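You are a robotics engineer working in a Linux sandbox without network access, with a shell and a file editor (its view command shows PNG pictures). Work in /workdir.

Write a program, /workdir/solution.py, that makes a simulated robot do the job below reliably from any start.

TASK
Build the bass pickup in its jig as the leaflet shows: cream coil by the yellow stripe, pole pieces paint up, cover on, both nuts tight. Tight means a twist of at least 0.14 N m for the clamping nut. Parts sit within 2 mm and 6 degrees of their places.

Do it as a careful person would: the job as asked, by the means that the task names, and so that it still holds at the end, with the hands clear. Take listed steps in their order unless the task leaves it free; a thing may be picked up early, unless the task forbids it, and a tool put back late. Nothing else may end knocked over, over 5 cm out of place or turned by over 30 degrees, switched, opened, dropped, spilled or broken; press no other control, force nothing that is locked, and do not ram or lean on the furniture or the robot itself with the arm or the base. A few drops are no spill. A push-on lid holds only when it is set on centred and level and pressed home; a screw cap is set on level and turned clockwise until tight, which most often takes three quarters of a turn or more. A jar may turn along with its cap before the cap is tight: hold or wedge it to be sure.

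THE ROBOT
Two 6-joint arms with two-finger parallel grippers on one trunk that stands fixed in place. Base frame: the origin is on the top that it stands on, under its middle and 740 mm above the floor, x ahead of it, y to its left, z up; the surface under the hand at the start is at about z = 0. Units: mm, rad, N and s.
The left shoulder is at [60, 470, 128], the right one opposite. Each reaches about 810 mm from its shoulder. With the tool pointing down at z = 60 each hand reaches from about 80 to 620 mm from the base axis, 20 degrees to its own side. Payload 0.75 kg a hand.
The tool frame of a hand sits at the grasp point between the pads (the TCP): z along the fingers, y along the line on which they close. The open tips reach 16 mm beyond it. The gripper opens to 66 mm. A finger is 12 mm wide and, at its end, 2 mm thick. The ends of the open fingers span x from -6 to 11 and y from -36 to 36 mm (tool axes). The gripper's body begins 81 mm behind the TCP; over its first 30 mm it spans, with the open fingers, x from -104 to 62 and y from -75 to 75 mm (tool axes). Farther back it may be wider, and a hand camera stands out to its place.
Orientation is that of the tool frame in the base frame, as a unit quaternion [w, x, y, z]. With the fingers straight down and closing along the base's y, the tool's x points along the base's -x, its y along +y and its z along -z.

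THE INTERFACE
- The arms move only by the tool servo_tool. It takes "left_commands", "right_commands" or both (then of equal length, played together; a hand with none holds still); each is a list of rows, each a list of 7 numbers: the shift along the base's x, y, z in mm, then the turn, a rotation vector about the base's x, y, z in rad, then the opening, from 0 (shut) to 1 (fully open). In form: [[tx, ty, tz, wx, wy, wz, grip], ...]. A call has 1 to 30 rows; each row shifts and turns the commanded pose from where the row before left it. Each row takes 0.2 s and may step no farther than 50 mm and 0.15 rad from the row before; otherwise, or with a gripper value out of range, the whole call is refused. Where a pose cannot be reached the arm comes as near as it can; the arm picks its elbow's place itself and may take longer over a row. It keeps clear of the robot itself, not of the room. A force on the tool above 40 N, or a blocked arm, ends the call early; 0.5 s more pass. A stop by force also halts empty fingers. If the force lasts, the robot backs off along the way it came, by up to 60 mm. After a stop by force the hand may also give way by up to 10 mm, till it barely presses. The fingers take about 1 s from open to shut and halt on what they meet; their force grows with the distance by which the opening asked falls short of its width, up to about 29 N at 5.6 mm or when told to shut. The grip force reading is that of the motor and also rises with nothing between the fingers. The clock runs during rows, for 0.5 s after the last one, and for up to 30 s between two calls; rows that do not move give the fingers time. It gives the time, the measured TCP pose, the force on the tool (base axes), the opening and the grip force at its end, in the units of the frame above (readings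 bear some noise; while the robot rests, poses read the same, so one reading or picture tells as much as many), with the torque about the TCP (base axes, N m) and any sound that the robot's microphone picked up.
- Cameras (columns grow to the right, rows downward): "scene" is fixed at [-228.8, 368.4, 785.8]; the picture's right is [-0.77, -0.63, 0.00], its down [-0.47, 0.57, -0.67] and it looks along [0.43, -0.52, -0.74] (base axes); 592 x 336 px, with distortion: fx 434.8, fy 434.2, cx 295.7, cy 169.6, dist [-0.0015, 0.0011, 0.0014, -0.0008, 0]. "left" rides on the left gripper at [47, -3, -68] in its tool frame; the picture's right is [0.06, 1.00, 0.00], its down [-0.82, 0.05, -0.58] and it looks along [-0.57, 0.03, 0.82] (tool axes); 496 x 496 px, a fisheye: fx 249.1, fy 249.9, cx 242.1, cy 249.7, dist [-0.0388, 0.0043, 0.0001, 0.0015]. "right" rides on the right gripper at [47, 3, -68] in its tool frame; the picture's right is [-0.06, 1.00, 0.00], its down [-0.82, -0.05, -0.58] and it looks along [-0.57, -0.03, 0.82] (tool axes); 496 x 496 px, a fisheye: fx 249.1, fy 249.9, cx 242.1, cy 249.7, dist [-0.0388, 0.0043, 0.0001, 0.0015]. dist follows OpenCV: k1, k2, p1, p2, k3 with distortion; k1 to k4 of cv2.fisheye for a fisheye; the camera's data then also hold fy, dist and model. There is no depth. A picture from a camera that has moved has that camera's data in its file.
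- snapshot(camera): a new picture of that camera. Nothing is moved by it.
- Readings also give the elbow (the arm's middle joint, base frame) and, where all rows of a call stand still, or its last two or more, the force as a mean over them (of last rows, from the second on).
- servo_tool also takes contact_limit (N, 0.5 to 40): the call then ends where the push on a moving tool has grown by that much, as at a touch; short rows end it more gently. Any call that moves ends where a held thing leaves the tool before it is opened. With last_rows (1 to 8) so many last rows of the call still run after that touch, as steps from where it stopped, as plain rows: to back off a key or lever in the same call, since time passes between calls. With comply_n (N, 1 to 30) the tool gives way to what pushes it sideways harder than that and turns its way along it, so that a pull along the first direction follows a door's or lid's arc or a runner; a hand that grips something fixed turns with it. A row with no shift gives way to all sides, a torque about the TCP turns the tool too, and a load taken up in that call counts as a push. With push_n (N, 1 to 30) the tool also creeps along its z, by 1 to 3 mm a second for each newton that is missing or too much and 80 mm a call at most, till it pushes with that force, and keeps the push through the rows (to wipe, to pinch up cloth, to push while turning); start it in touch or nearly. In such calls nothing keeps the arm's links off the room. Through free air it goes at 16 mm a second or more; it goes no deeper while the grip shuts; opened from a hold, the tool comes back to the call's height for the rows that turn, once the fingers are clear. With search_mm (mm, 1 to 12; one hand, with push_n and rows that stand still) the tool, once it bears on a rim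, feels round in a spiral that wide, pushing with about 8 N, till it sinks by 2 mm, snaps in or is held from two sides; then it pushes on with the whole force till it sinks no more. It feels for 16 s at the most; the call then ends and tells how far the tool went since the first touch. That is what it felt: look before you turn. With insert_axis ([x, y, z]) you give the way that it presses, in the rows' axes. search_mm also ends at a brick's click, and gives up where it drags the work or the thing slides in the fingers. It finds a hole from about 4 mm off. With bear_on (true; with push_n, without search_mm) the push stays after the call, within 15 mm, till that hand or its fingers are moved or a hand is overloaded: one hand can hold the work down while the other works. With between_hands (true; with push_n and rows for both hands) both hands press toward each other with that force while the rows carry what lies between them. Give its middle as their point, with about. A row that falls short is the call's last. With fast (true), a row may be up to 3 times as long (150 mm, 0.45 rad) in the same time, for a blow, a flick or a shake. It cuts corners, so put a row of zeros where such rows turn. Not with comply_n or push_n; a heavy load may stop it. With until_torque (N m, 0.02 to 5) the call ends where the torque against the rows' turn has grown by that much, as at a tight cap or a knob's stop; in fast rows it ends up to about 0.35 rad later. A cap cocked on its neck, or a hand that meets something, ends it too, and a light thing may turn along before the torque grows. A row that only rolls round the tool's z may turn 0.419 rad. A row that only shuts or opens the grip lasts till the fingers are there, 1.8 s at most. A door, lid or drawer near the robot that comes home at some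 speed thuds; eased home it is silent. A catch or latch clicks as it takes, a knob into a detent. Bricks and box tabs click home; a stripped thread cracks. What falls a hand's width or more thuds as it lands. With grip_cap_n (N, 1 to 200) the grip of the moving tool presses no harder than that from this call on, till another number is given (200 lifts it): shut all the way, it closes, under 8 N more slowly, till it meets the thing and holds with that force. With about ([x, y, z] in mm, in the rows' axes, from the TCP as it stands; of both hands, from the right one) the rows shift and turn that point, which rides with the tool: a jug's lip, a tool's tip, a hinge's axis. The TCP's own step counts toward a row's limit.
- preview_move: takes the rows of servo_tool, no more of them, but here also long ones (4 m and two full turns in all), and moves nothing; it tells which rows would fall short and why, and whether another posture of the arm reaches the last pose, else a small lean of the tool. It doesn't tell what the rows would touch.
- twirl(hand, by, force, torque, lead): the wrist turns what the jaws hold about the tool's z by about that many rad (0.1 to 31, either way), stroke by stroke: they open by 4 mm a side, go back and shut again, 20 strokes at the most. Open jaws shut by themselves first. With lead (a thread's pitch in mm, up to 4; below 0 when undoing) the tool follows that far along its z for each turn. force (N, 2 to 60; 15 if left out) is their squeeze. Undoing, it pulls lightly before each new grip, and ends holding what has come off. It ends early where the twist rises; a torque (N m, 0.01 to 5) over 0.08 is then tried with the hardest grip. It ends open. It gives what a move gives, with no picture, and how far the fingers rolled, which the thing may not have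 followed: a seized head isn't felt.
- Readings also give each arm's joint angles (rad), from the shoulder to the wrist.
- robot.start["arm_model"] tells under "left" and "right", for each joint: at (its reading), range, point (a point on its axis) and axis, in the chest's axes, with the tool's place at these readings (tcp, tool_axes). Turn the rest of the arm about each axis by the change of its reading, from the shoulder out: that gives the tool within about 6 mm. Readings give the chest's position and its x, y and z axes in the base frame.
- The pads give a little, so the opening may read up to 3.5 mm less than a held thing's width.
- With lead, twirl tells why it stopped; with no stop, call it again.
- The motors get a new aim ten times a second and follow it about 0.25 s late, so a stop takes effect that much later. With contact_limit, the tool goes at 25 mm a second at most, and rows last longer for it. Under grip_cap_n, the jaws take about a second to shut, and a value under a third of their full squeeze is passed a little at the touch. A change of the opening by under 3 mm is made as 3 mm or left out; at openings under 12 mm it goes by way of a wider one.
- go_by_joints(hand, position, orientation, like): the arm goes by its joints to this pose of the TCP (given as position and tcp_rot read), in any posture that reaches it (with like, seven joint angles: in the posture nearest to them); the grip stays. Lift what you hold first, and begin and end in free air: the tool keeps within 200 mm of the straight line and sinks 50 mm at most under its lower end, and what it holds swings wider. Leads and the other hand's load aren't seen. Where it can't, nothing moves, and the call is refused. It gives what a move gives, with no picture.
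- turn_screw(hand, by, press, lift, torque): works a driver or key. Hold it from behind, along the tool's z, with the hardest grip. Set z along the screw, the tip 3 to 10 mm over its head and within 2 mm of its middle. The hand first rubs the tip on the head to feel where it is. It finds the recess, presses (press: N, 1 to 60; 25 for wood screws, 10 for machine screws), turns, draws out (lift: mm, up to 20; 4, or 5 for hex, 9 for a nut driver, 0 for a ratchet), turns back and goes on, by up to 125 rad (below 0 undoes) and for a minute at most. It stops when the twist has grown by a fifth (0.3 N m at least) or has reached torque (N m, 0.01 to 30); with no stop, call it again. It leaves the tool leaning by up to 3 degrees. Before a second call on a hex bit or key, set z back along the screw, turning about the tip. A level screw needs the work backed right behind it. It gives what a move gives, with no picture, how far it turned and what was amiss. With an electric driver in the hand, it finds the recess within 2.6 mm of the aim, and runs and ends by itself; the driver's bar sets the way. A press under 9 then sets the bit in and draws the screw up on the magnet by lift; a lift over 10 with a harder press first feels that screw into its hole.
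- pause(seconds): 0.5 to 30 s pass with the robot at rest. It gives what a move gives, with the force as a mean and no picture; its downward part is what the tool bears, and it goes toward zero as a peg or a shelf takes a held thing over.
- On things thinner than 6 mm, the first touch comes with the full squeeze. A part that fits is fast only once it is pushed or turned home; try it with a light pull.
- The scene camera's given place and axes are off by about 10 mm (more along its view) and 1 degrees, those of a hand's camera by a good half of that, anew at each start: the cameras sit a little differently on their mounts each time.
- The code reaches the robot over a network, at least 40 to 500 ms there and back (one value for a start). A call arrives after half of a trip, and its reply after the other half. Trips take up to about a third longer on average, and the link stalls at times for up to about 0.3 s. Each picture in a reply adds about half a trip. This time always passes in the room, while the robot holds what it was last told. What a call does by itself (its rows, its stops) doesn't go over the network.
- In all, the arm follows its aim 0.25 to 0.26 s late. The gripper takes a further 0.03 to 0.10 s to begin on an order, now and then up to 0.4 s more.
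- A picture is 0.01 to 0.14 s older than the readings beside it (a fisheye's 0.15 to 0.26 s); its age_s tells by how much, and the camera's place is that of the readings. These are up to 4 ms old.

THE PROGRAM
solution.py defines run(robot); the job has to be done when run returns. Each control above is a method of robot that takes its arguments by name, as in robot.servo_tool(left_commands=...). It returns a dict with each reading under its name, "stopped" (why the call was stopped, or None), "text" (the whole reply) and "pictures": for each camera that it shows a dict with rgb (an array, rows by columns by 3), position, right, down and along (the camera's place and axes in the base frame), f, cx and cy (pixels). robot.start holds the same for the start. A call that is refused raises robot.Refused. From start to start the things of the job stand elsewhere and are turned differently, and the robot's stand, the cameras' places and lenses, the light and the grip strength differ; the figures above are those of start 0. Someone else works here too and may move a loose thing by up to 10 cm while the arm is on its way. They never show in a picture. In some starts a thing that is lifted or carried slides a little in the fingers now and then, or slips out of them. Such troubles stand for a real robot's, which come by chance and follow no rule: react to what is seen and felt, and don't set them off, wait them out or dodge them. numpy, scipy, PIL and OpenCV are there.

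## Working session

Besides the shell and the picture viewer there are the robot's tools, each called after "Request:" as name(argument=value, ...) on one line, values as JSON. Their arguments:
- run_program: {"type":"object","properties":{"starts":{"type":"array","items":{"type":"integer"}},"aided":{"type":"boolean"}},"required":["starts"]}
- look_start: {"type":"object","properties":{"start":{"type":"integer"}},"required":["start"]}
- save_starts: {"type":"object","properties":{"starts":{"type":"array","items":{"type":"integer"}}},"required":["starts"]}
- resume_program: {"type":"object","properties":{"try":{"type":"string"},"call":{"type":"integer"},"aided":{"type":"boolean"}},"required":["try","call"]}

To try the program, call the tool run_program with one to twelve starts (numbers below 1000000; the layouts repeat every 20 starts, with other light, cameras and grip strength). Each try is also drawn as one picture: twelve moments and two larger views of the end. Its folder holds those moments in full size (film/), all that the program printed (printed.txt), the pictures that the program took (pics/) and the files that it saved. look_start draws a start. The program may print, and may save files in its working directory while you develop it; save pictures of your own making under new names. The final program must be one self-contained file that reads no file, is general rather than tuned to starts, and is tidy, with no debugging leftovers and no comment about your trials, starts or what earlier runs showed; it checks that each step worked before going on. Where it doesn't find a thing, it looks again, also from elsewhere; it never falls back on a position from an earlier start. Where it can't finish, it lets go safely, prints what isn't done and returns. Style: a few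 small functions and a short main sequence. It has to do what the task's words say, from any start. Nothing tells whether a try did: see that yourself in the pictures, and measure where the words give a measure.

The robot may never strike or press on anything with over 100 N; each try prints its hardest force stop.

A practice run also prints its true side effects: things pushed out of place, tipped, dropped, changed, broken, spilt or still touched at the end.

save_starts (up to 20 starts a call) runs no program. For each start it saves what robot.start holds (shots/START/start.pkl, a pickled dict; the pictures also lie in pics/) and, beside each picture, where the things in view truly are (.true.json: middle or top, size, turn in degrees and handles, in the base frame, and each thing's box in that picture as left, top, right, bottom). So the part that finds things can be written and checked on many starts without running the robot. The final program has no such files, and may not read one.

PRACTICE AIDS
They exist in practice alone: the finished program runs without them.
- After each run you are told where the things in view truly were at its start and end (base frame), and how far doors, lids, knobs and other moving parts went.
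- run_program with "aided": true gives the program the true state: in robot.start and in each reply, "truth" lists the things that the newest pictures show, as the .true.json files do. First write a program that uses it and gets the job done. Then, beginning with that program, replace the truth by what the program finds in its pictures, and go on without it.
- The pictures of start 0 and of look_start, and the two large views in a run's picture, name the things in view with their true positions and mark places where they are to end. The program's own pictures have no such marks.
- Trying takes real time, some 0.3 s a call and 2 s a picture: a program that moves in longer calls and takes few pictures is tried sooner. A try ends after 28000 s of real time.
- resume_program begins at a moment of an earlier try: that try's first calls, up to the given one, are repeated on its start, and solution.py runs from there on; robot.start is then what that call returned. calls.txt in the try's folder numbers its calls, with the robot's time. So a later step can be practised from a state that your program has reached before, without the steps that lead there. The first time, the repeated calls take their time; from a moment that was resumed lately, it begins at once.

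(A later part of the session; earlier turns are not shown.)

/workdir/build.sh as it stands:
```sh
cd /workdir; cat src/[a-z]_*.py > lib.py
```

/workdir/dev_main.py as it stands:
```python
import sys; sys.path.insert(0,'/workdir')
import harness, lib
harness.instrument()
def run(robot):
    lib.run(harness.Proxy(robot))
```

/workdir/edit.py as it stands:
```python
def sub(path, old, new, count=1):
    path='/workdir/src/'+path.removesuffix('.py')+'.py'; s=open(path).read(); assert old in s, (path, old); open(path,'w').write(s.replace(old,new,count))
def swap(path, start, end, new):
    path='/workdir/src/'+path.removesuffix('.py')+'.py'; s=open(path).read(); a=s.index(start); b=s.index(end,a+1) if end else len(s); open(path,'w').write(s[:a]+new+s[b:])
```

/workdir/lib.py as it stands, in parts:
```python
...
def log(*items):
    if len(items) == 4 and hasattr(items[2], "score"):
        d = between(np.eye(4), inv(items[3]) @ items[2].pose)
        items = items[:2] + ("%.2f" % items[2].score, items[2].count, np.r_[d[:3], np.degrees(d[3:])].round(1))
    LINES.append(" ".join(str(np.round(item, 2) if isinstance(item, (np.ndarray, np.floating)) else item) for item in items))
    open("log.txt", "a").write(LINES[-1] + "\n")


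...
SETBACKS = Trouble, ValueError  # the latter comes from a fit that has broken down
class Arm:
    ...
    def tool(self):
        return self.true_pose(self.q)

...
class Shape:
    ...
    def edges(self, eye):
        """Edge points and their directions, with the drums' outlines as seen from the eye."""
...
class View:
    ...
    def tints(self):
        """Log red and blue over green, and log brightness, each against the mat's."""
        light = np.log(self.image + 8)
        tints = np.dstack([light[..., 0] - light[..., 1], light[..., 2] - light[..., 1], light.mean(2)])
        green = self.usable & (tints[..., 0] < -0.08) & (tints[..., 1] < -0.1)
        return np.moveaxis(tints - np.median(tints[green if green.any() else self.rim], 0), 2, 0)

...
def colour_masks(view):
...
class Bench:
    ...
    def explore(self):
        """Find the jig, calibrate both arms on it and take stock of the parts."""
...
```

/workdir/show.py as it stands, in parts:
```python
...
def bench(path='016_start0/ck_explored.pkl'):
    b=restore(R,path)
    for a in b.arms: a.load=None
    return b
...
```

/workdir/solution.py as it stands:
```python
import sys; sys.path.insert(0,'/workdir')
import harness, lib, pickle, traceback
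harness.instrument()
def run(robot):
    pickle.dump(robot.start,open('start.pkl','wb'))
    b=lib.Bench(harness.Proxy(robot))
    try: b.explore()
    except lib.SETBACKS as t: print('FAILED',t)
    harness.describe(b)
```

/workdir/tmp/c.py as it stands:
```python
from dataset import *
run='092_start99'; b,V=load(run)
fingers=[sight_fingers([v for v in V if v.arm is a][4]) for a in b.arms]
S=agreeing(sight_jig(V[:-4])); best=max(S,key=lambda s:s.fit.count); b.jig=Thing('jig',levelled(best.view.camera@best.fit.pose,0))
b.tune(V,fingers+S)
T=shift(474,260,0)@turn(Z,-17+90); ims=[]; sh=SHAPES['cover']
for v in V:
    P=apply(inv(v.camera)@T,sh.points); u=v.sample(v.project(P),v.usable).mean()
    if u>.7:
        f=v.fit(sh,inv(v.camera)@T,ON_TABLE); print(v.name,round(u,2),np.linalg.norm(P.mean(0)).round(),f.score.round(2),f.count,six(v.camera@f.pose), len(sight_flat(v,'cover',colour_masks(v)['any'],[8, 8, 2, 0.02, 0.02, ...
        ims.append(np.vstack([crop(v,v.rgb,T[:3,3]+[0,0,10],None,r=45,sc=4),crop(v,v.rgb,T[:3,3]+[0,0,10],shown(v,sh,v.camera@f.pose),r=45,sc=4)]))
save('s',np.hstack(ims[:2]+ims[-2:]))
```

View /workdir/tmp/s.png

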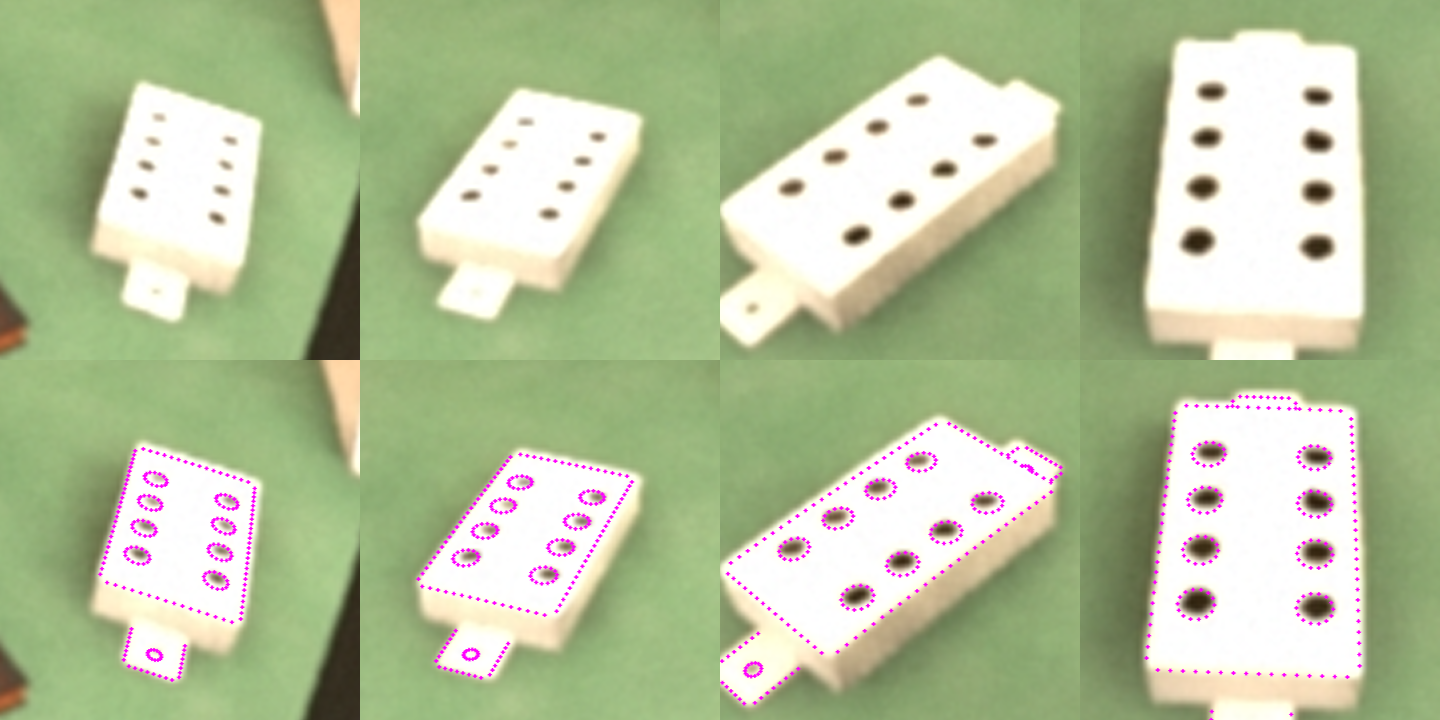

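```bash
cd /workdir && python - <<'E'
from edit import sub,swap
sub('d_vision','''class View:''','''def unbloomed(rgb):
    """A picture as floats. Where the mat shows it to be overexposed, white things are shrunk back to their true edges."""
    image = rgb.astype(np.float32)
    mat = np.median(np.r_[0, image[image[..., 1] > image[..., ::2].max(2) + 12, 1]])
    glare = np.clip((mat - 145) / 45, 0, 1) * cv2.dilate(np.float32(image.min(2) > 235), np.ones((5, 5)))
    return image + np.float32(glare[..., None]) * (cv2.erode(image, cv2.getStructuringElement(cv2.MORPH_CROSS, (3, 3))) - image)


class View:''')
sub('d_vision','''cv2.GaussianBlur(picture["rgb"].astype(np.float32), (0, 0), 0.7)''','''cv2.GaussianBlur(unbloomed(picture["rgb"]), (0, 0), 0.7)''')
swap('e_finding','def colour_masks','def sight_fingers','''def colour_masks(view):
    """Where a view shows each paint and material. Clipped pixels have lost their tint, so they count for all light ones."""
    red, blue, light = view.tints()
    clipped = view.image[..., 0] > 248
    grey = (red > 0.14) & (red < 0.4) & (blue > -0.06)
    brass = np.uint8((blue < np.clip(0.55 * light, -0.55, -0.22)) & ((red > 0.15) | clipped))
    brass = cv2.morphologyEx(cv2.medianBlur(brass, 3), cv2.MORPH_CLOSE, np.ones((5, 5), np.uint8)) > 0
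    masks = {"any": np.hypot(red, blue) > 0.17, "bare": (np.hypot(red, blue) > 0.12) | (light < -0.3),
             "teal": (blue > 0.1) & (blue < 0.35) & (red < 0.5 * blue - 0.04),
             "red": (red > 0.58) & (blue > -0.15), "blue": (blue > 0.34) & (red < 0.15), "nut": brass,
             "copper": (red > 0.55) & (blue < -0.05) & (blue > -0.5),
             "rack": (red > 0.35) & (red < 0.52) & (blue > -0.25) & (blue < 0) & (light > -0.1) | clipped & (np.abs(blue) < 0.22),
             "plate": (red > 0.14) & ((blue < -0.25) | (light > 0.6)) | clipped,
             "cover": grey & (light > 0) | clipped & (blue > 0), "black": grey & (light < 0),
             "cream": grey & (light > 0) & ((blue < 0.14) | (light > 0.75)) | clipped & (blue > 0)}
    return {name: mask & view.usable for name, mask in masks.items()}


''')
E
sh build.sh; python - < tmp/c.py; OMP_NUM_THREADS=1 python exploretest.py 091_start99 092_start99 089_start28 090_start80; MAT=210 OMP_NUM_THREADS=1 python exploretest.py 089_start20 089_start21 089_start22 089_start23
```

```text
9_left 1.0 429.0 0.98 231 [473.88 259.66  -0.13  -0.07  -0.07  73.38] 1
19_left 1.0 419.0 0.9 212 [474.38 260.87   0.18   0.01  -0.07  73.23] 1
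36_left 0.87 351.0 0.95 222 [474.4  262.13   0.34   0.06  -0.04  72.57] 0
66_right 1.0 428.0 0.96 259 [473.86 259.96  -0.34   0.1    0.01  73.28] 0
69_right 0.96 402.0 0.95 238 [472.9  258.37  -0.22   0.06   0.04  72.73] 0
87_left 1.0 335.0 0.94 240 [473.33 261.81   0.6    0.06  -0.14  73.07] 1
90_left 1.0 298.0 0.96 238 [473.92 260.24  -0.04  -0.04  -0.05  73.38] 1
092_start99 sights [6, 6] jig [0.3 0.2] 0.2 rack (1.10,1.0) plate 2(1.03,1.0) cover 2(1.08,1.0) cream 1(1.11,1.0) black 3(0.87,0.9) red 4 blue 4 nut 2
091_start99 sights [10, 6] jig [0.1 0.1] 0.3 rack (1.10,1.0) plate 2(1.02,1.0) cover 2(1.08,1.0) cream 0(1.12,1.0) black 3(0.89,0.7) red 4 blue 4 nut 2
089_start28 sights [7, 6] jig [-1.1  2.8] -0.1 rack (1.11,1.0) plate 1(1.04,1.0) cover 2(1.12,1.0) cream 1(1.09,0.9) black 1(0.96,1.0) red 4 blue 4 nut 2
090_start80 sights [6, 10] jig [ 1.1 -0.8] 0.2 rack (1.10,1.0) plate 1(1.02,1.0) cover 1(1.11,1.0) cream 1(1.12,1.0) black 1(1.01,0.8) red 4 blue 4 nut 2
089_start20 sights [6, 9] jig [ 2.1 -1.5] 0.1 rack (1.10,1.0) plate 1(1.01,1.0) cover 1(1.04,1.0) cream 0(1.12,1.0) black 1(0.99,0.8) red 4 blue 4 nut 2
089_start21 sights [7, 10] jig [ 9.7 -2.7] -0.6 rack (1.07,1.0) plate 1(1.02,1.0) cover 2(1.07,1.0) cream 1(1.10,0.0) black 1(1.10,0.7) red 4 blue 4 nut 2
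089_start22 sights [9, 9] jig [-4.  -0.4] 0.1 rack (1.06,1.0) plate 0(0.95,1.0) cover 1(1.10,1.0) cream 0(1.12,1.0) black 1(1.00,0.9) red 4 blue 4 nut 2
089_start23 sights [6, 6] jig [-2.6  1.1] -0.1 rack (1.08,1.0) plate 0(1.03,1.0) cover 0(0.98,1.0) cream 1(1.10,1.0) black 1(0.93,0.7) red 4!209 blue 4!144!152 nut 2
```

```bash
cd /workdir && python - <<'E'
from edit import sub,swap
sub('i_main','''def assemble(bench):''','''def begin(bench):
    """Survey the table, in up to three tries. Gives whether that worked."""
    for _ in range(3):
        try:
            bench.explore()
            return True
        except SETBACKS as trouble:
            print("Mishap on surveying the table:", trouble)
    return False


def assemble(bench):''')
sub('i_main','''    try:
        bench.explore()
        assemble(bench)
    except SETBACKS as trouble:
        print("Could not begin:", trouble)
''','''    if begin(bench):
        assemble(bench)
''')
sub('h_handling','''log("  lower", round(aim, 1), (arm.tool - T)[:3, 3])''','''log("  lower", round(aim, 1), (arm.tool - T)[:3, 3], "floor", floor, "F", arm.reply[arm.hand + "_ft_force"][2], "r", round(np.linalg.norm((arm.tool[:3, 3] - arm.points[0])[:2])), arm.held.name)''')
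E
sh build.sh; tail -32 src/i_main.py; cp dev_main.py solution.py
```

```text
        try:
            bench.explore()
            return True
        except SETBACKS as trouble:
            print("Mishap on surveying the table:", trouble)
    return False


def assemble(bench):
    """Work through the jobs till all are done or one of them keeps failing."""
    for _ in range(80):
        if open_jobs(bench) and len(bench.mishaps) <= len(SLANTS):
            attempt(bench, *open_jobs(bench)[0])


def withdraw(bench):
    """Let go of whatever is held and take both hands away from the work."""
    for action in (lambda: holding(bench.working) and unload(bench, bench.working), lambda: let_go(bench, bench.working),
                   lambda: bench.park(bench.working)):
        try:
            action()
        except SETBACKS as trouble:
            print("While withdrawing:", trouble)


def run(robot):
    bench = Bench(robot)
    if begin(bench):
        assemble(bench)
    withdraw(bench)
    if open_jobs(bench):
        print("Not done:", ", ".join(title(*job) for job in open_jobs(bench)))
```

Request:
run_program(starts=[98,99,1028,1070,1023,1005,1045,1097,1058,1076,1093,1021])

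```text
start 98: the program ran to its end; ended at 2476 s after 1827 calls; force stops 0; side effects: none; picture: runs/099_start98/film.png
truly, at the start (base frame, mm): pickup baseplate middle [83.0, 235.0, 18.0], turned -90.0 degrees; pickup coil middle [208.0, 132.0, 6.0], turned 140.0 degrees; pole piece middle [-7.0, -145.0, 10.0], turned 33.0 degrees; pole piece middle [72.0, -250.0, 14.0], turned -90.0 degrees; pole piece middle [57.0, -140.0, 10.0], turned -86.0 degrees; pole piece middle [275.0, -179.0, 10.0], turned -154.0 degrees; pickup coil middle [170.0, 357.0, 6.0], turned 95.0 degrees; pole piece middle [104.0, -145.0, 5.0], turned -169.0 degrees; pole piece middle [-4.0, -344.0, 10.0], turned -124.0 degrees; pole piece middle [30.0, -127.0, 10.0], turned -89.0 degrees; pole piece middle [-68.0, -267.0, 10.0], turned -85.0 degrees; pickup cover middle [341.0, 244.0, 10.0], turned -135.0 degrees; clamping nut middle [275.0, -132.0, 11.0], turned 50.0 degrees; clamping nut middle [217.0, -267.0, 11.0], turned 177.0 degrees; leaflet middle [440.0, -74.0, 133.0], turned -96.0 degrees
truly, at the end (base frame, mm): pickup baseplate middle [113.0, 0.0, 32.0], turned -90.0 degrees; pole piece middle [97.0, 9.0, 40.0], turned 19.0 degrees; pole piece middle [96.0, 28.0, 40.0], turned -149.0 degrees; pole piece middle [96.0, -29.0, 40.0], turned -135.0 degrees; pole piece middle [96.0, -10.0, 40.0], turned 123.0 degrees; pole piece middle [129.0, -10.0, 40.0], turned -78.0 degrees; pole piece middle [129.0, 28.0, 40.0], turned 64.0 degrees; pole piece middle [129.0, -29.0, 40.0], turned 17.0 degrees; pole piece middle [129.0, 9.0, 40.0], turned -78.0 degrees; pickup cover middle [113.0, -1.0, 40.0], turned 90.0 degrees; clamping nut middle [113.0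, 63.0, 48.0], turned -125.0 degrees; clamping nut middle [113.0, -63.0, 48.0], turned 160.0 degrees; leaflet middle [440.0, -74.0, 133.0], turned -96.0 degrees
Mishap on trying to fit a blue pole: the pole is no longer where it was

start 99: the program ran to its end; ended at 1251 s after 678 calls; force stops 0; side effects: none; picture: runs/099_start99/film.png
truly, at the start (base frame, mm): pickup baseplate middle [283.0, 235.0, 18.0], turned -90.0 degrees; pickup coil middle [322.0, 141.0, 6.0], turned -175.0 degrees; pole piece middle [118.0, -61.0, 10.0], turned -114.0 degrees; pole piece middle [245.0, -282.0, 10.0], turned 17.0 degrees; pole piece middle [304.0, -220.0, 14.0], turned -90.0 degrees; pole piece middle [430.0, -214.0, 10.0], turned 26.0 degrees; pickup coil middle [418.0, 361.0, 6.0], turned 31.0 degrees; pole piece middle [245.0, -195.0, 10.0], turned -114.0 degrees; pole piece middle [133.0, -331.0, 10.0], turned -139.0 degrees; pole piece middle [147.0, -67.0, 10.0], turned 22.0 degrees; pole piece middle [247.0, -235.0, 10.0], turned 49.0 degrees; pickup cover middle [474.0, 260.0, 10.0], turned -17.0 degrees; clamping nut middle [407.0, -107.0, 11.0], turned -57.0 degrees; clamping nut middle [292.0, -394.0, 11.0], turned -78.0 degrees; leaflet middle [624.0, -78.0, 133.0], turned -100.0 degrees
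truly, at the end (base frame, mm): pickup baseplate middle [313.0, -1.0, 32.0], turned -90.0 degrees; pickup coil middle [267.0, 155.0, 9.0], turned -159.0 degrees; pole piece middle [118.0, -61.0, 10.0], turned -114.0 degrees; pole piece middle [245.0, -282.0, 10.0], turned 17.0 degrees; pole piece middle [304.0, -220.0, 14.0], turned -90.0 degrees; pole piece middle [430.0, -214.0, 10.0], turned 26.0 degrees; pickup coil middle [418.0, 361.0, 6.0], turned 31.0 degrees; pole piece middle [245.0, -195.0, 10.0], turned -114.0 degrees; pole piece middle [133.0, -331.0, 10.0], turned -139.0 degrees; pole piece middle [147.0, -67.0, 10.0], turned 22.0 degrees; pole piece middle [247.0, -235.0, 10.0], turned 49.0 degrees; pickup cover middle [474.0, 260.0, 10.0], turned -17.0 degrees; clamping nut middle [407.0, -107.0, 11.0], turned -57.0 degrees; clamping nut middle [292.0, -394.0, 11.0], turned -78.0 degrees
Mishap on trying to fit a cream coil: the coil is no longer where it was
Mishap on trying to fit a cream coil: stopped in row 4 (left hand): the held thing left the tool; the commanded pose is now the measured one
Mishap on trying to fit a cream coil: the coil is no longer where it was
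Mishap on trying to fit a cream coil: the coil is no longer where it was
Mishap on trying to fit a cream coil: the coil is no longer where it was
Mishap on trying to fit a cream coil: no cream part is in sight
Mishap on trying to fit a cream coil: the coil is no longer where it was
Mishap on trying to fit a cream coil: the coil is no longer where it was
Not done: fit a cream coil, fit a black coil, fit a blue pole, fit a blue pole, fit a blue pole, fit a blue pole, fit a red pole, fit a red pole, fit a red pole, fit a red pole, fit a cover, fit a nut, fit a nut, tighten a nut, tighten a nut

start 1028: the program ran to its end; ended at 2265 s after 1327 calls; force stops 0; side effects: none; picture: runs/099_start1028/film.png
truly, at the start (base frame, mm): pickup baseplate middle [283.0, 235.0, 18.0], turned -90.0 degrees; pickup coil middle [417.0, 2.0, 6.0], turned 115.0 degrees; pole piece middle [272.0, -190.0, 14.0], turned -90.0 degrees; pole piece middle [139.0, -233.0, 10.0], turned -138.0 degrees; pole piece middle [365.0, -195.0, 10.0], turned -155.0 degrees; pole piece middle [337.0, -353.0, 10.0], turned 80.0 degrees; pickup coil middle [386.0, 213.0, 6.0], turned -5.0 degrees; pole piece middle [76.0, -216.0, 10.0], turned -82.0 degrees; pole piece middle [221.0, -213.0, 10.0], turned -144.0 degrees; pole piece middle [412.0, -106.0, 10.0], turned 156.0 degrees; pole piece middle [182.0, -230.0, 10.0], turned 100.0 degrees; pickup cover middle [497.0, 197.0, 10.0], turned 87.0 degrees; clamping nut middle [337.0, -148.0, 11.0], turned -106.0 degrees; clamping nut middle [386.0, -347.0, 11.0], turned -157.0 degrees; leaflet middle [619.0, -108.0, 133.0], turned -90.0 degrees
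truly, at the end (base frame, mm): pickup baseplate middle [313.0, 0.0, 32.0], turned -90.0 degrees; pole piece middle [296.0, 28.0, 40.0], turned 155.0 degrees; pole piece middle [296.0, 9.0, 40.0], turned 99.0 degrees; pole piece middle [296.0, -10.0, 40.0], turned -86.0 degrees; pole piece middle [296.0, -29.0, 40.0], turned 51.0 degrees; pickup coil middle [329.0, 0.0, 36.0], turned 90.0 degrees; pole piece middle [329.0, 9.0, 40.0], turned 139.0 degrees; pole piece middle [329.0, -29.0, 40.0], turned 108.0 degrees; pole piece middle [329.0, 28.0, 40.0], turned 138.0 degrees; pole piece middle [329.0, -10.0, 40.0], turned -18.0 degrees; pickup cover middle [313.0, -1.0, 40.0], turned 90.0 degrees; clamping nut middle [313.0, 63.0, 48.0], turned 75.0 degrees; clamping nut middle [313.0, -63.0, 48.0], turned -132.0 degrees
Mishap on trying to fit a black coil: the coil is no longer where it was

start 1070: the program ran to its end; ended at 2035 s after 1611 calls; force stops 0; side effects: none; picture: runs/099_start1070/film.png
truly, at the start (base frame, mm): pickup baseplate middle [133.0, 185.0, 18.0], turned -90.0 degrees; pickup coil middle [206.0, 109.0, 6.0], turned -131.0 degrees; pole piece middle [36.0, -207.0, 10.0], turned -116.0 degrees; pole piece middle [191.0, -404.0, 10.0], turned 70.0 degrees; pole piece middle [-4.0, -238.0, 10.0], turned 63.0 degrees; pole piece middle [9.0, -289.0, 10.0], turned -138.0 degrees; pickup coil middle [175.0, 325.0, 6.0], turned -117.0 degrees; pole piece middle [47.0, -270.0, 10.0], turned 28.0 degrees; pole piece middle [237.0, -296.0, 10.0], turned -121.0 degrees; pole piece middle [63.0, -62.0, 10.0], turned -147.0 degrees; pole piece middle [183.0, -289.0, 10.0], turned 154.0 degrees; pickup cover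 middle [348.0, 212.0, 10.0], turned 59.0 degrees; clamping nut middle [262.0, -224.0, 11.0], turned -135.0 degrees; clamping nut middle [254.0, -345.0, 11.0], turned 103.0 degrees; leaflet middle [406.0, -102.0, 133.0], turned -89.0 degrees
truly, at the end (base frame, mm): pickup baseplate middle [163.0, -49.0, 32.0], turned -90.0 degrees; pickup coil middle [146.0, -50.0, 36.0], turned -90.0 degrees; pole piece middle [146.0, -78.0, 40.0], turned -135.0 degrees; pole piece middle [147.0, -40.0, 40.0], turned 105.0 degrees; pole piece middle [146.0, -21.0, 40.0], turned 105.0 degrees; pole piece middle [146.0, -59.0, 40.0], turned -135.0 degrees; pickup coil middle [179.0, -50.0, 36.0], turned 90.0 degrees; pole piece middle [179.0, -40.0, 40.0], turned 45.0 degrees; pole piece middle [179.0, -78.0, 40.0], turned -165.0 degrees; pole piece middle [179.0, -21.0, 40.0], turned -15.0 degrees; pole piece middle [179.0, -59.0, 40.0], turned 75.0 degrees; pickup cover middle [163.0, -51.0, 40.0], turned 90.0 degrees; clamping nut middle [163.0, 13.0, 48.0], turned 136.0 degrees; clamping nut middle [163.0, -113.0, 48.0], turned -163.0 degrees; leaflet middle [406.0, -102.0, 133.0], turned -89.0 degrees

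start 1023: the program ran to its end; ended at 1928 s after 1523 calls; force stops 0; side effects: none; picture: runs/099_start1023/film.png
truly, at the start (base frame, mm): pickup baseplate middle [83.0, 185.0, 18.0], turned -90.0 degrees; pickup coil middle [259.0, -26.0, 6.0], turned 172.0 degrees; pole piece middle [-58.0, -236.0, 10.0], turned -107.0 degrees; pole piece middle [130.0, -327.0, 10.0], turned 170.0 degrees; pole piece middle [252.0, -236.0, 10.0], turned -160.0 degrees; pole piece middle [206.0, -301.0, 10.0], turned 89.0 degrees; pickup coil middle [190.0, 282.0, 6.0], turned -95.0 degrees; pole piece middle [72.0, -270.0, 14.0], turned -90.0 degrees; pole piece middle [171.0, -371.0, 10.0], turned 43.0 degrees; pole piece middle [149.0, -288.0, 10.0], turned 139.0 degrees; pole piece middle [-9.0, -360.0, 10.0], turned -142.0 degrees; pickup cover middle [238.0, 104.0, 10.0], turned -96.0 degrees; clamping nut middle [183.0, -215.0, 11.0], turned -65.0 degrees; clamping nut middle [295.0, -272.0, 11.0], turned -86.0 degrees; leaflet middle [437.0, -117.0, 133.0], turned -89.0 degrees
truly, at the end (base frame, mm): pickup baseplate middle [113.0, -49.0, 32.0], turned -90.0 degrees; pickup coil middle [96.0, -50.0, 36.0], turned -90.0 degrees; pole piece middle [96.0, -59.0, 40.0], turned -105.0 degrees; pole piece middle [97.0, -21.0, 40.0], turned 135.0 degrees; pole piece middle [97.0, -78.0, 40.0], turned -105.0 degrees; pole piece middle [96.0, -40.0, 40.0], turned 135.0 degrees; pickup coil middle [129.0, -50.0, 36.0], turned -90.0 degrees; pole piece middle [129.0, -21.0, 40.0], turned -45.0 degrees; pole piece middle [130.0, -59.0, 40.0], turned 75.0 degrees; pole piece middle [129.0, -78.0, 40.0], turned 165.0 degrees; pole piece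 middle [129.0, -40.0, 40.0], turned 135.0 degrees; pickup cover middle [114.0, -51.0, 40.0], turned -90.0 degrees; clamping nut middle [113.0, -113.0, 48.0], turned -155.0 degrees; clamping nut middle [113.0, 13.0, 48.0], turned 101.0 degrees; leaflet middle [437.0, -117.0, 133.0], turned -89.0 degrees
Mishap on trying to fit a blue pole: no blue part is in sight

start 1005: the program ran to its end; ended at 2119 s after 1226 calls; force stops 0; side effects: none; picture: runs/099_start1005/film.png
truly, at the start (base frame, mm): pickup baseplate middle [133.0, 185.0, 18.0], turned -90.0 degrees; pickup coil middle [205.0, 159.0, 6.0], turned -94.0 degrees; pole piece middle [17.0, -177.0, 10.0], turned -53.0 degrees; pole piece middle [122.0, -300.0, 14.0], turned -90.0 degrees; pole piece middle [143.0, -191.0, 10.0], turned 70.0 degrees; pole piece middle [-31.0, -200.0, 10.0], turned -80.0 degrees; pickup coil middle [149.0, 324.0, 6.0], turned -25.0 degrees; pole piece middle [43.0, -129.0, 10.0], turned 0.0 degrees; pole piece middle [61.0, -239.0, 10.0], turned 71.0 degrees; pole piece middle [43.0, -93.0, 10.0], turned 171.0 degrees; pole piece middle [203.0, -241.0, 10.0], turned 143.0 degrees; pickup cover middle [323.0, 186.0, 10.0], turned -121.0 degrees; clamping nut middle [233.0, -141.0, 11.0], turned 89.0 degrees; clamping nut middle [219.0, -199.0, 11.0], turned 130.0 degrees; leaflet middle [421.0, -170.0, 133.0], turned -81.0 degrees
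truly, at the end (base frame, mm): pickup baseplate middle [162.0, -50.0, 32.0], turned -90.0 degrees; pickup coil middle [146.0, -50.0, 36.0], turned -90.0 degrees; pole piece middle [146.0, -41.0, 40.0], turned 7.0 degrees; pole piece middle [146.0, -22.0, 40.0], turned -43.0 degrees; pole piece middle [146.0, -79.0, 40.0], turned 73.0 degrees; pole piece middle [146.0, -60.0, 40.0], turned -64.0 degrees; pickup coil middle [179.0, -50.0, 36.0], turned 90.0 degrees; pole piece middle [179.0, -41.0, 40.0], turned 77.0 degrees; pole piece middle [179.0, -60.0, 40.0], turned 108.0 degrees; pole piece middle [179.0, -22.0, 40.0], turned -22.0 degrees; pole piece middle [179.0, -79.0, 40.0], turned 162.0 degrees; pickup cover middle [162.0, -51.0, 40.0], turned -90.0 degrees; clamping nut middle [163.0, -113.0, 48.0], turned -81.0 degrees; clamping nut middle [163.0, 13.0, 48.0], turned -137.0 degrees; leaflet middle [421.0, -170.0, 133.0], turned -81.0 degrees

start 1045: the program ran to its end; ended at 1792 s after 1262 calls; force stops 0; side effects: none; picture: runs/099_start1045/film.png
truly, at the start (base frame, mm): pickup baseplate middle [133.0, 185.0, 18.0], turned -90.0 degrees; pickup coil middle [205.0, 159.0, 6.0], turned -94.0 degrees; pole piece middle [17.0, -177.0, 10.0], turned -53.0 degrees; pole piece middle [122.0, -300.0, 14.0], turned -90.0 degrees; pole piece middle [143.0, -191.0, 10.0], turned 70.0 degrees; pole piece middle [-31.0, -200.0, 10.0], turned -80.0 degrees; pickup coil middle [149.0, 324.0, 6.0], turned -25.0 degrees; pole piece middle [43.0, -129.0, 10.0], turned 0.0 degrees; pole piece middle [61.0, -239.0, 10.0], turned 71.0 degrees; pole piece middle [43.0, -93.0, 10.0], turned 171.0 degrees; pole piece middle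 [203.0, -241.0, 10.0], turned 143.0 degrees; pickup cover middle [323.0, 186.0, 10.0], turned -121.0 degrees; clamping nut middle [233.0, -141.0, 11.0], turned 89.0 degrees; clamping nut middle [219.0, -199.0, 11.0], turned 130.0 degrees; leaflet middle [421.0, -170.0, 133.0], turned -81.0 degrees
truly, at the end (base frame, mm): pickup baseplate middle [162.0, -50.0, 32.0], turned -90.0 degrees; pickup coil middle [146.0, -50.0, 36.0], turned -90.0 degrees; pole piece middle [146.0, -60.0, 40.0], turned 1.0 degrees; pole piece middle [146.0, -22.0, 40.0], turned -55.0 degrees; pole piece middle [146.0, -79.0, 40.0], turned 73.0 degrees; pole piece middle [146.0, -41.0, 40.0], turned -60.0 degrees; pickup coil middle [179.0, -50.0, 36.0], turned 90.0 degrees; pole piece middle [179.0, -41.0, 40.0], turned 75.0 degrees; pole piece middle [178.0, -60.0, 40.0], turned 108.0 degrees; pole piece middle [179.0, -22.0, 40.0], turned -29.0 degrees; pole piece middle [179.0, -79.0, 40.0], turned 152.0 degrees; pickup cover middle [162.0, -51.0, 40.0], turned -90.0 degrees; clamping nut middle [163.0, -113.0, 48.0], turned -80.0 degrees; clamping nut middle [163.0, 13.0, 48.0], turned -140.0 degrees; leaflet middle [421.0, -170.0, 133.0], turned -81.0 degrees

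start 1097: the program ran to its end; ended at 2152 s after 1228 calls; force stops 0; side effects: none; picture: runs/099_start1097/film.png
truly, at the start (base frame, mm): pickup baseplate middle [233.0, 185.0, 18.0], turned -90.0 degrees; pickup coil middle [318.0, 106.0, 6.0], turned -90.0 degrees; pole piece middle [159.0, -153.0, 10.0], turned 87.0 degrees; pole piece middle [84.0, -276.0, 10.0], turned -96.0 degrees; pole piece middle [185.0, -67.0, 10.0], turned -26.0 degrees; pole piece middle [167.0, -343.0, 10.0], turned -109.0 degrees; pickup coil middle [173.0, 350.0, 6.0], turned -43.0 degrees; pole piece middle [138.0, -217.0, 10.0], turned -44.0 degrees; pole piece middle [222.0, -330.0, 14.0], turned -90.0 degrees; pole piece middle [201.0, -173.0, 10.0], turned -146.0 degrees; pole piece middle [43.0, -207.0, 10.0], turned 61.0 degrees; pickup cover middle [411.0, 109.0, 10.0], turned 92.0 degrees; clamping nut middle [292.0, -167.0, 11.0], turned 29.0 degrees; clamping nut middle [354.0, -315.0, 11.0], turned 74.0 degrees; leaflet middle [595.0, -57.0, 133.0], turned -97.0 degrees
truly, at the end (base frame, mm): pickup baseplate middle [263.0, -50.0, 32.0], turned -90.0 degrees; pickup coil middle [247.0, -50.0, 36.0], turned -90.0 degrees; pole piece middle [247.0, -79.0, 40.0], turned 89.0 degrees; pole piece middle [247.0, -41.0, 40.0], turned -35.0 degrees; pole piece middle [247.0, -60.0, 40.0], turned 19.0 degrees; pole piece middle [247.0, -22.0, 40.0], turned 112.0 degrees; pickup coil middle [280.0, -50.0, 36.0], turned 90.0 degrees; pole piece middle [280.0, -60.0, 40.0], turned 1.0 degrees; pole piece middle [280.0, -22.0, 40.0], turned -42.0 degrees; pole piece middle [280.0, -79.0, 40.0], turned -162.0 degrees; pole piece middle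 [280.0, -41.0, 40.0], turned 102.0 degrees; pickup cover middle [263.0, -51.0, 40.0], turned 90.0 degrees; clamping nut middle [263.0, 13.0, 48.0], turned 149.0 degrees; clamping nut middle [263.0, -113.0, 48.0], turned -37.0 degrees
Mishap on trying to fit a nut: the fingers did not get down round the nut

start 1058: the program ran to its end; ended at 2685 s after 1940 calls; force stops 0; side effects: none; picture: runs/099_start1058/film.png
truly, at the start (base frame, mm): pickup baseplate middle [83.0, 235.0, 18.0], turned -90.0 degrees; pickup coil middle [208.0, 132.0, 6.0], turned 140.0 degrees; pole piece middle [-7.0, -145.0, 10.0], turned 33.0 degrees; pole piece middle [72.0, -250.0, 14.0], turned -90.0 degrees; pole piece middle [57.0, -140.0, 10.0], turned -86.0 degrees; pole piece middle [275.0, -179.0, 10.0], turned -154.0 degrees; pickup coil middle [170.0, 357.0, 6.0], turned 95.0 degrees; pole piece middle [104.0, -145.0, 5.0], turned -169.0 degrees; pole piece middle [-4.0, -344.0, 10.0], turned -124.0 degrees; pole piece middle [30.0, -127.0, 10.0], turned -89.0 degrees; pole piece middle [-68.0, -267.0, 10.0], turned -85.0 degrees; pickup cover middle [341.0, 244.0, 10.0], turned -135.0 degrees; clamping nut middle [275.0, -132.0, 11.0], turned 50.0 degrees; clamping nut middle [217.0, -267.0, 11.0], turned 177.0 degrees; leaflet middle [440.0, -74.0, 133.0], turned -96.0 degrees
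truly, at the end (base frame, mm): pickup baseplate middle [113.0, 0.0, 32.0], turned -90.0 degrees; pole piece middle [97.0, 9.0, 40.0], turned 19.0 degrees; pole piece middle [97.0, 28.0, 40.0], turned -163.0 degrees; pole piece middle [96.0, -29.0, 40.0], turned -125.0 degrees; pole piece middle [97.0, -10.0, 40.0], turned 117.0 degrees; pole piece middle [129.0, 28.0, 40.0], turned 165.0 degrees; pole piece middle [129.0, 9.0, 40.0], turned 132.0 degrees; pole piece middle [129.0, -10.0, 40.0], turned 60.0 degrees; pole piece middle [129.0, -29.0, 40.0], turned -107.0 degrees; pickup cover middle [113.0, -1.0, 40.0], turned 90.0 degrees; clamping nut middle [113.0, 63.0, 48.0], turned -23.0 degrees; clamping nut middle [113.0, -63.0, 48.0], turned -109.0 degrees; leaflet middle [440.0, -74.0, 133.0], turned -96.0 degrees
Mishap on trying to fit a nut: the nut is no longer where it was
Mishap on trying to fit a nut: stopped in row 5 (left hand): the held thing left the tool; the commanded pose is now the measured one
Mishap on trying to fit a nut: stopped in row 7 (left hand): the held thing left the tool; the commanded pose is now the measured one

start 1076: the program ran to its end; ended at 2665 s after 1551 calls; force stops 2, the hardest at 40 N; side effects: none; picture: runs/099_start1076/film.png
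truly, at the start (base frame, mm): pickup baseplate middle [233.0, 235.0, 18.0], turned -90.0 degrees; pickup coil middle [281.0, 128.0, 6.0], turned -6.0 degrees; pole piece middle [104.0, -157.0, 10.0], turned -21.0 degrees; pole piece middle [114.0, -198.0, 10.0], turned 154.0 degrees; pole piece middle [148.0, -142.0, 10.0], turned 43.0 degrees; pole piece middle [128.0, -239.0, 10.0], turned -136.0 degrees; pickup coil middle [318.0, 220.0, 6.0], turned -52.0 degrees; pole piece middle [170.0, -52.0, 10.0], turned 35.0 degrees; pole piece middle [196.0, -260.0, 10.0], turned 158.0 degrees; pole piece middle [165.0, -183.0, 10.0], turned -71.0 degrees; pole piece middle [179.0, -296.0, 5.0], turned 95.0 degrees; pickup cover middle [436.0, 222.0, 10.0], turned -70.0 degrees; clamping nut middle [309.0, -162.0, 11.0], turned -76.0 degrees; clamping nut middle [314.0, -257.0, 11.0], turned -64.0 degrees; leaflet middle [496.0, -113.0, 133.0], turned -82.0 degrees
truly, at the end (base frame, mm): pickup baseplate middle [263.0, 0.0, 32.0], turned -90.0 degrees; pickup coil middle [246.0, 0.0, 36.0], turned -90.0 degrees; pole piece middle [245.0, 28.0, 40.0], turned 13.0 degrees; pole piece middle [246.0, 9.0, 40.0], turned -165.0 degrees; pole piece middle [245.0, -10.0, 40.0], turned 99.0 degrees; pole piece middle [246.0, -29.0, 40.0], turned -135.0 degrees; pickup coil middle [279.0, 0.0, 36.0], turned -90.0 degrees; pole piece middle [279.0, -10.0, 40.0], turned 75.0 degrees; pole piece middle [279.0, 9.0, 40.0], turned -105.0 degrees; pole piece middle [279.0, -29.0, 40.0], turned -75.0 degrees; pole piece middle [278.0, 28.0, 40.0], turned 103.0 degrees; pickup cover middle [263.0, -1.0, 40.0], turned -90.0 degrees; clamping nut middle [263.0, 63.0, 48.0],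 turned -99.0 degrees; clamping nut middle [263.0, -63.0, 48.0], turned -5.0 degrees
Mishap on trying to fit a blue pole: stopped in row 4 (right hand): the force on the tool passed its limit at 40 N (the readings are from after the stop); the commanded pose is now the measured one
Mishap on trying to fit a blue pole: stopped in row 5 (right hand): the force on the tool passed its limit at 40 N (the readings are from after the stop); the commanded pose is now the measured one

start 1093: the program ran to its end; ended at 1833 s after 1192 calls; force stops 0; side effects: none; picture: runs/099_start1093/film.png
truly, at the start (base frame, mm): pickup baseplate middle [183.0, 235.0, 18.0], turned -90.0 degrees; pickup coil middle [390.0, 66.0, 6.0], turned 93.0 degrees; pole piece middle [6.0, -75.0, 10.0], turned -115.0 degrees; pole piece middle [139.0, -332.0, 10.0], turned 70.0 degrees; pole piece middle [126.0, -151.0, 10.0], turned 142.0 degrees; pole piece middle [263.0, -301.0, 10.0], turned -73.0 degrees; pickup coil middle [280.0, 338.0, 6.0], turned -108.0 degrees; pole piece middle [-2.0, -248.0, 10.0], turned 15.0 degrees; pole piece middle [234.0, -422.0, 10.0], turned -104.0 degrees; pole piece middle [204.0, -190.0, 14.0], turned -90.0 degrees; pole piece middle [31.0, -183.0, 10.0], turned -94.0 degrees; pickup cover middle [358.0, 225.0, 10.0], turned -86.0 degrees; clamping nut middle [231.0, -155.0, 11.0], turned -161.0 degrees; clamping nut middle [381.0, -170.0, 11.0], turned 134.0 degrees; leaflet middle [553.0, -35.0, 133.0], turned -95.0 degrees
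truly, at the end (base frame, mm): pickup baseplate middle [213.0, 0.0, 32.0], turned -90.0 degrees; pickup coil middle [196.0, 0.0, 36.0], turned -90.0 degrees; pole piece middle [196.0, 28.0, 40.0], turned -105.0 degrees; pole piece middle [196.0, 9.0, 40.0], turned -72.0 degrees; pole piece middle [196.0, -10.0, 40.0], turned -179.0 degrees; pole piece middle [196.0, -29.0, 40.0], turned -45.0 degrees; pickup coil middle [229.0, 0.0, 36.0], turned -90.0 degrees; pole piece middle [229.0, -10.0, 40.0], turned 41.0 degrees; pole piece middle [229.0, 28.0, 40.0], turned 147.0 degrees; pole piece middle [229.0, 9.0, 40.0], turned -36.0 degrees; pole piece middle [229.0, -29.0, 40.0], turned -94.0 degrees; pickup cover middle [213.0, -1.0, 40.0], turned -90.0 degrees; clamping nut middle [213.0, -63.0, 48.0], turned -18.0 degrees; clamping nut middle [213.0, 63.0, 48.0], turned -178.0 degrees
Mishap on trying to fit a nut: the nut is no longer where it was

start 1021: the program ran to its end; ended at 2383 s after 1332 calls; force stops 0; side effects: none; picture: runs/099_start1021/film.png
truly, at the start (base frame, mm): pickup baseplate middle [233.0, 185.0, 18.0], turned -90.0 degrees; pickup coil middle [315.0, 151.0, 6.0], turned 119.0 degrees; pole piece middle [125.0, -104.0, 10.0], turned -19.0 degrees; pole piece middle [76.0, -249.0, 10.0], turned 90.0 degrees; pole piece middle [109.0, -248.0, 10.0], turned 130.0 degrees; pole piece middle [254.0, -330.0, 14.0], turned -90.0 degrees; pickup coil middle [252.0, 338.0, 6.0], turned 152.0 degrees; pole piece middle [82.0, -173.0, 10.0], turned 87.0 degrees; pole piece middle [222.0, -330.0, 14.0], turned -90.0 degrees; pole piece middle [416.0, -167.0, 10.0], turned -14.0 degrees; pole piece middle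 [172.0, -212.0, 10.0], turned 78.0 degrees; pickup cover middle [402.0, 151.0, 10.0], turned -81.0 degrees; clamping nut middle [381.0, -65.0, 11.0], turned 66.0 degrees; clamping nut middle [314.0, -234.0, 11.0], turned -64.0 degrees; leaflet middle [590.0, 4.0, 133.0], turned -97.0 degrees
truly, at the end (base frame, mm): pickup baseplate middle [263.0, -50.0, 32.0], turned -90.0 degrees; pickup coil middle [246.0, -50.0, 36.0], turned -90.0 degrees; pole piece middle [246.0, -60.0, 40.0], turned 20.0 degrees; pole piece middle [246.0, -22.0, 40.0], turned 127.0 degrees; pole piece middle [246.0, -79.0, 40.0], turned 108.0 degrees; pole piece middle [246.0, -41.0, 40.0], turned -23.0 degrees; pickup coil middle [279.0, -50.0, 36.0], turned -90.0 degrees; pole piece middle [279.0, -60.0, 40.0], turned 122.0 degrees; pole piece middle [279.0, -22.0, 40.0], turned -32.0 degrees; pole piece middle [279.0, -41.0, 40.0], turned -11.0 degrees; pole piece middle [279.0, -79.0, 40.0], turned 76.0 degrees; pickup cover middle [263.0, -51.0, 40.0], turned -90.0 degrees; clamping nut middle [263.0, -113.0, 48.0], turned -46.0 degrees; clamping nut middle [263.0, 13.0, 48.0], turned -17.0 degrees
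Mishap on trying to fit a plate: stopped in row 5 (left hand): the held thing left the tool; the commanded pose is now the measured one
Mishap on trying to fit a plate: stopped in row 9 (left hand): the held thing left the tool; the commanded pose is now the measured one
```

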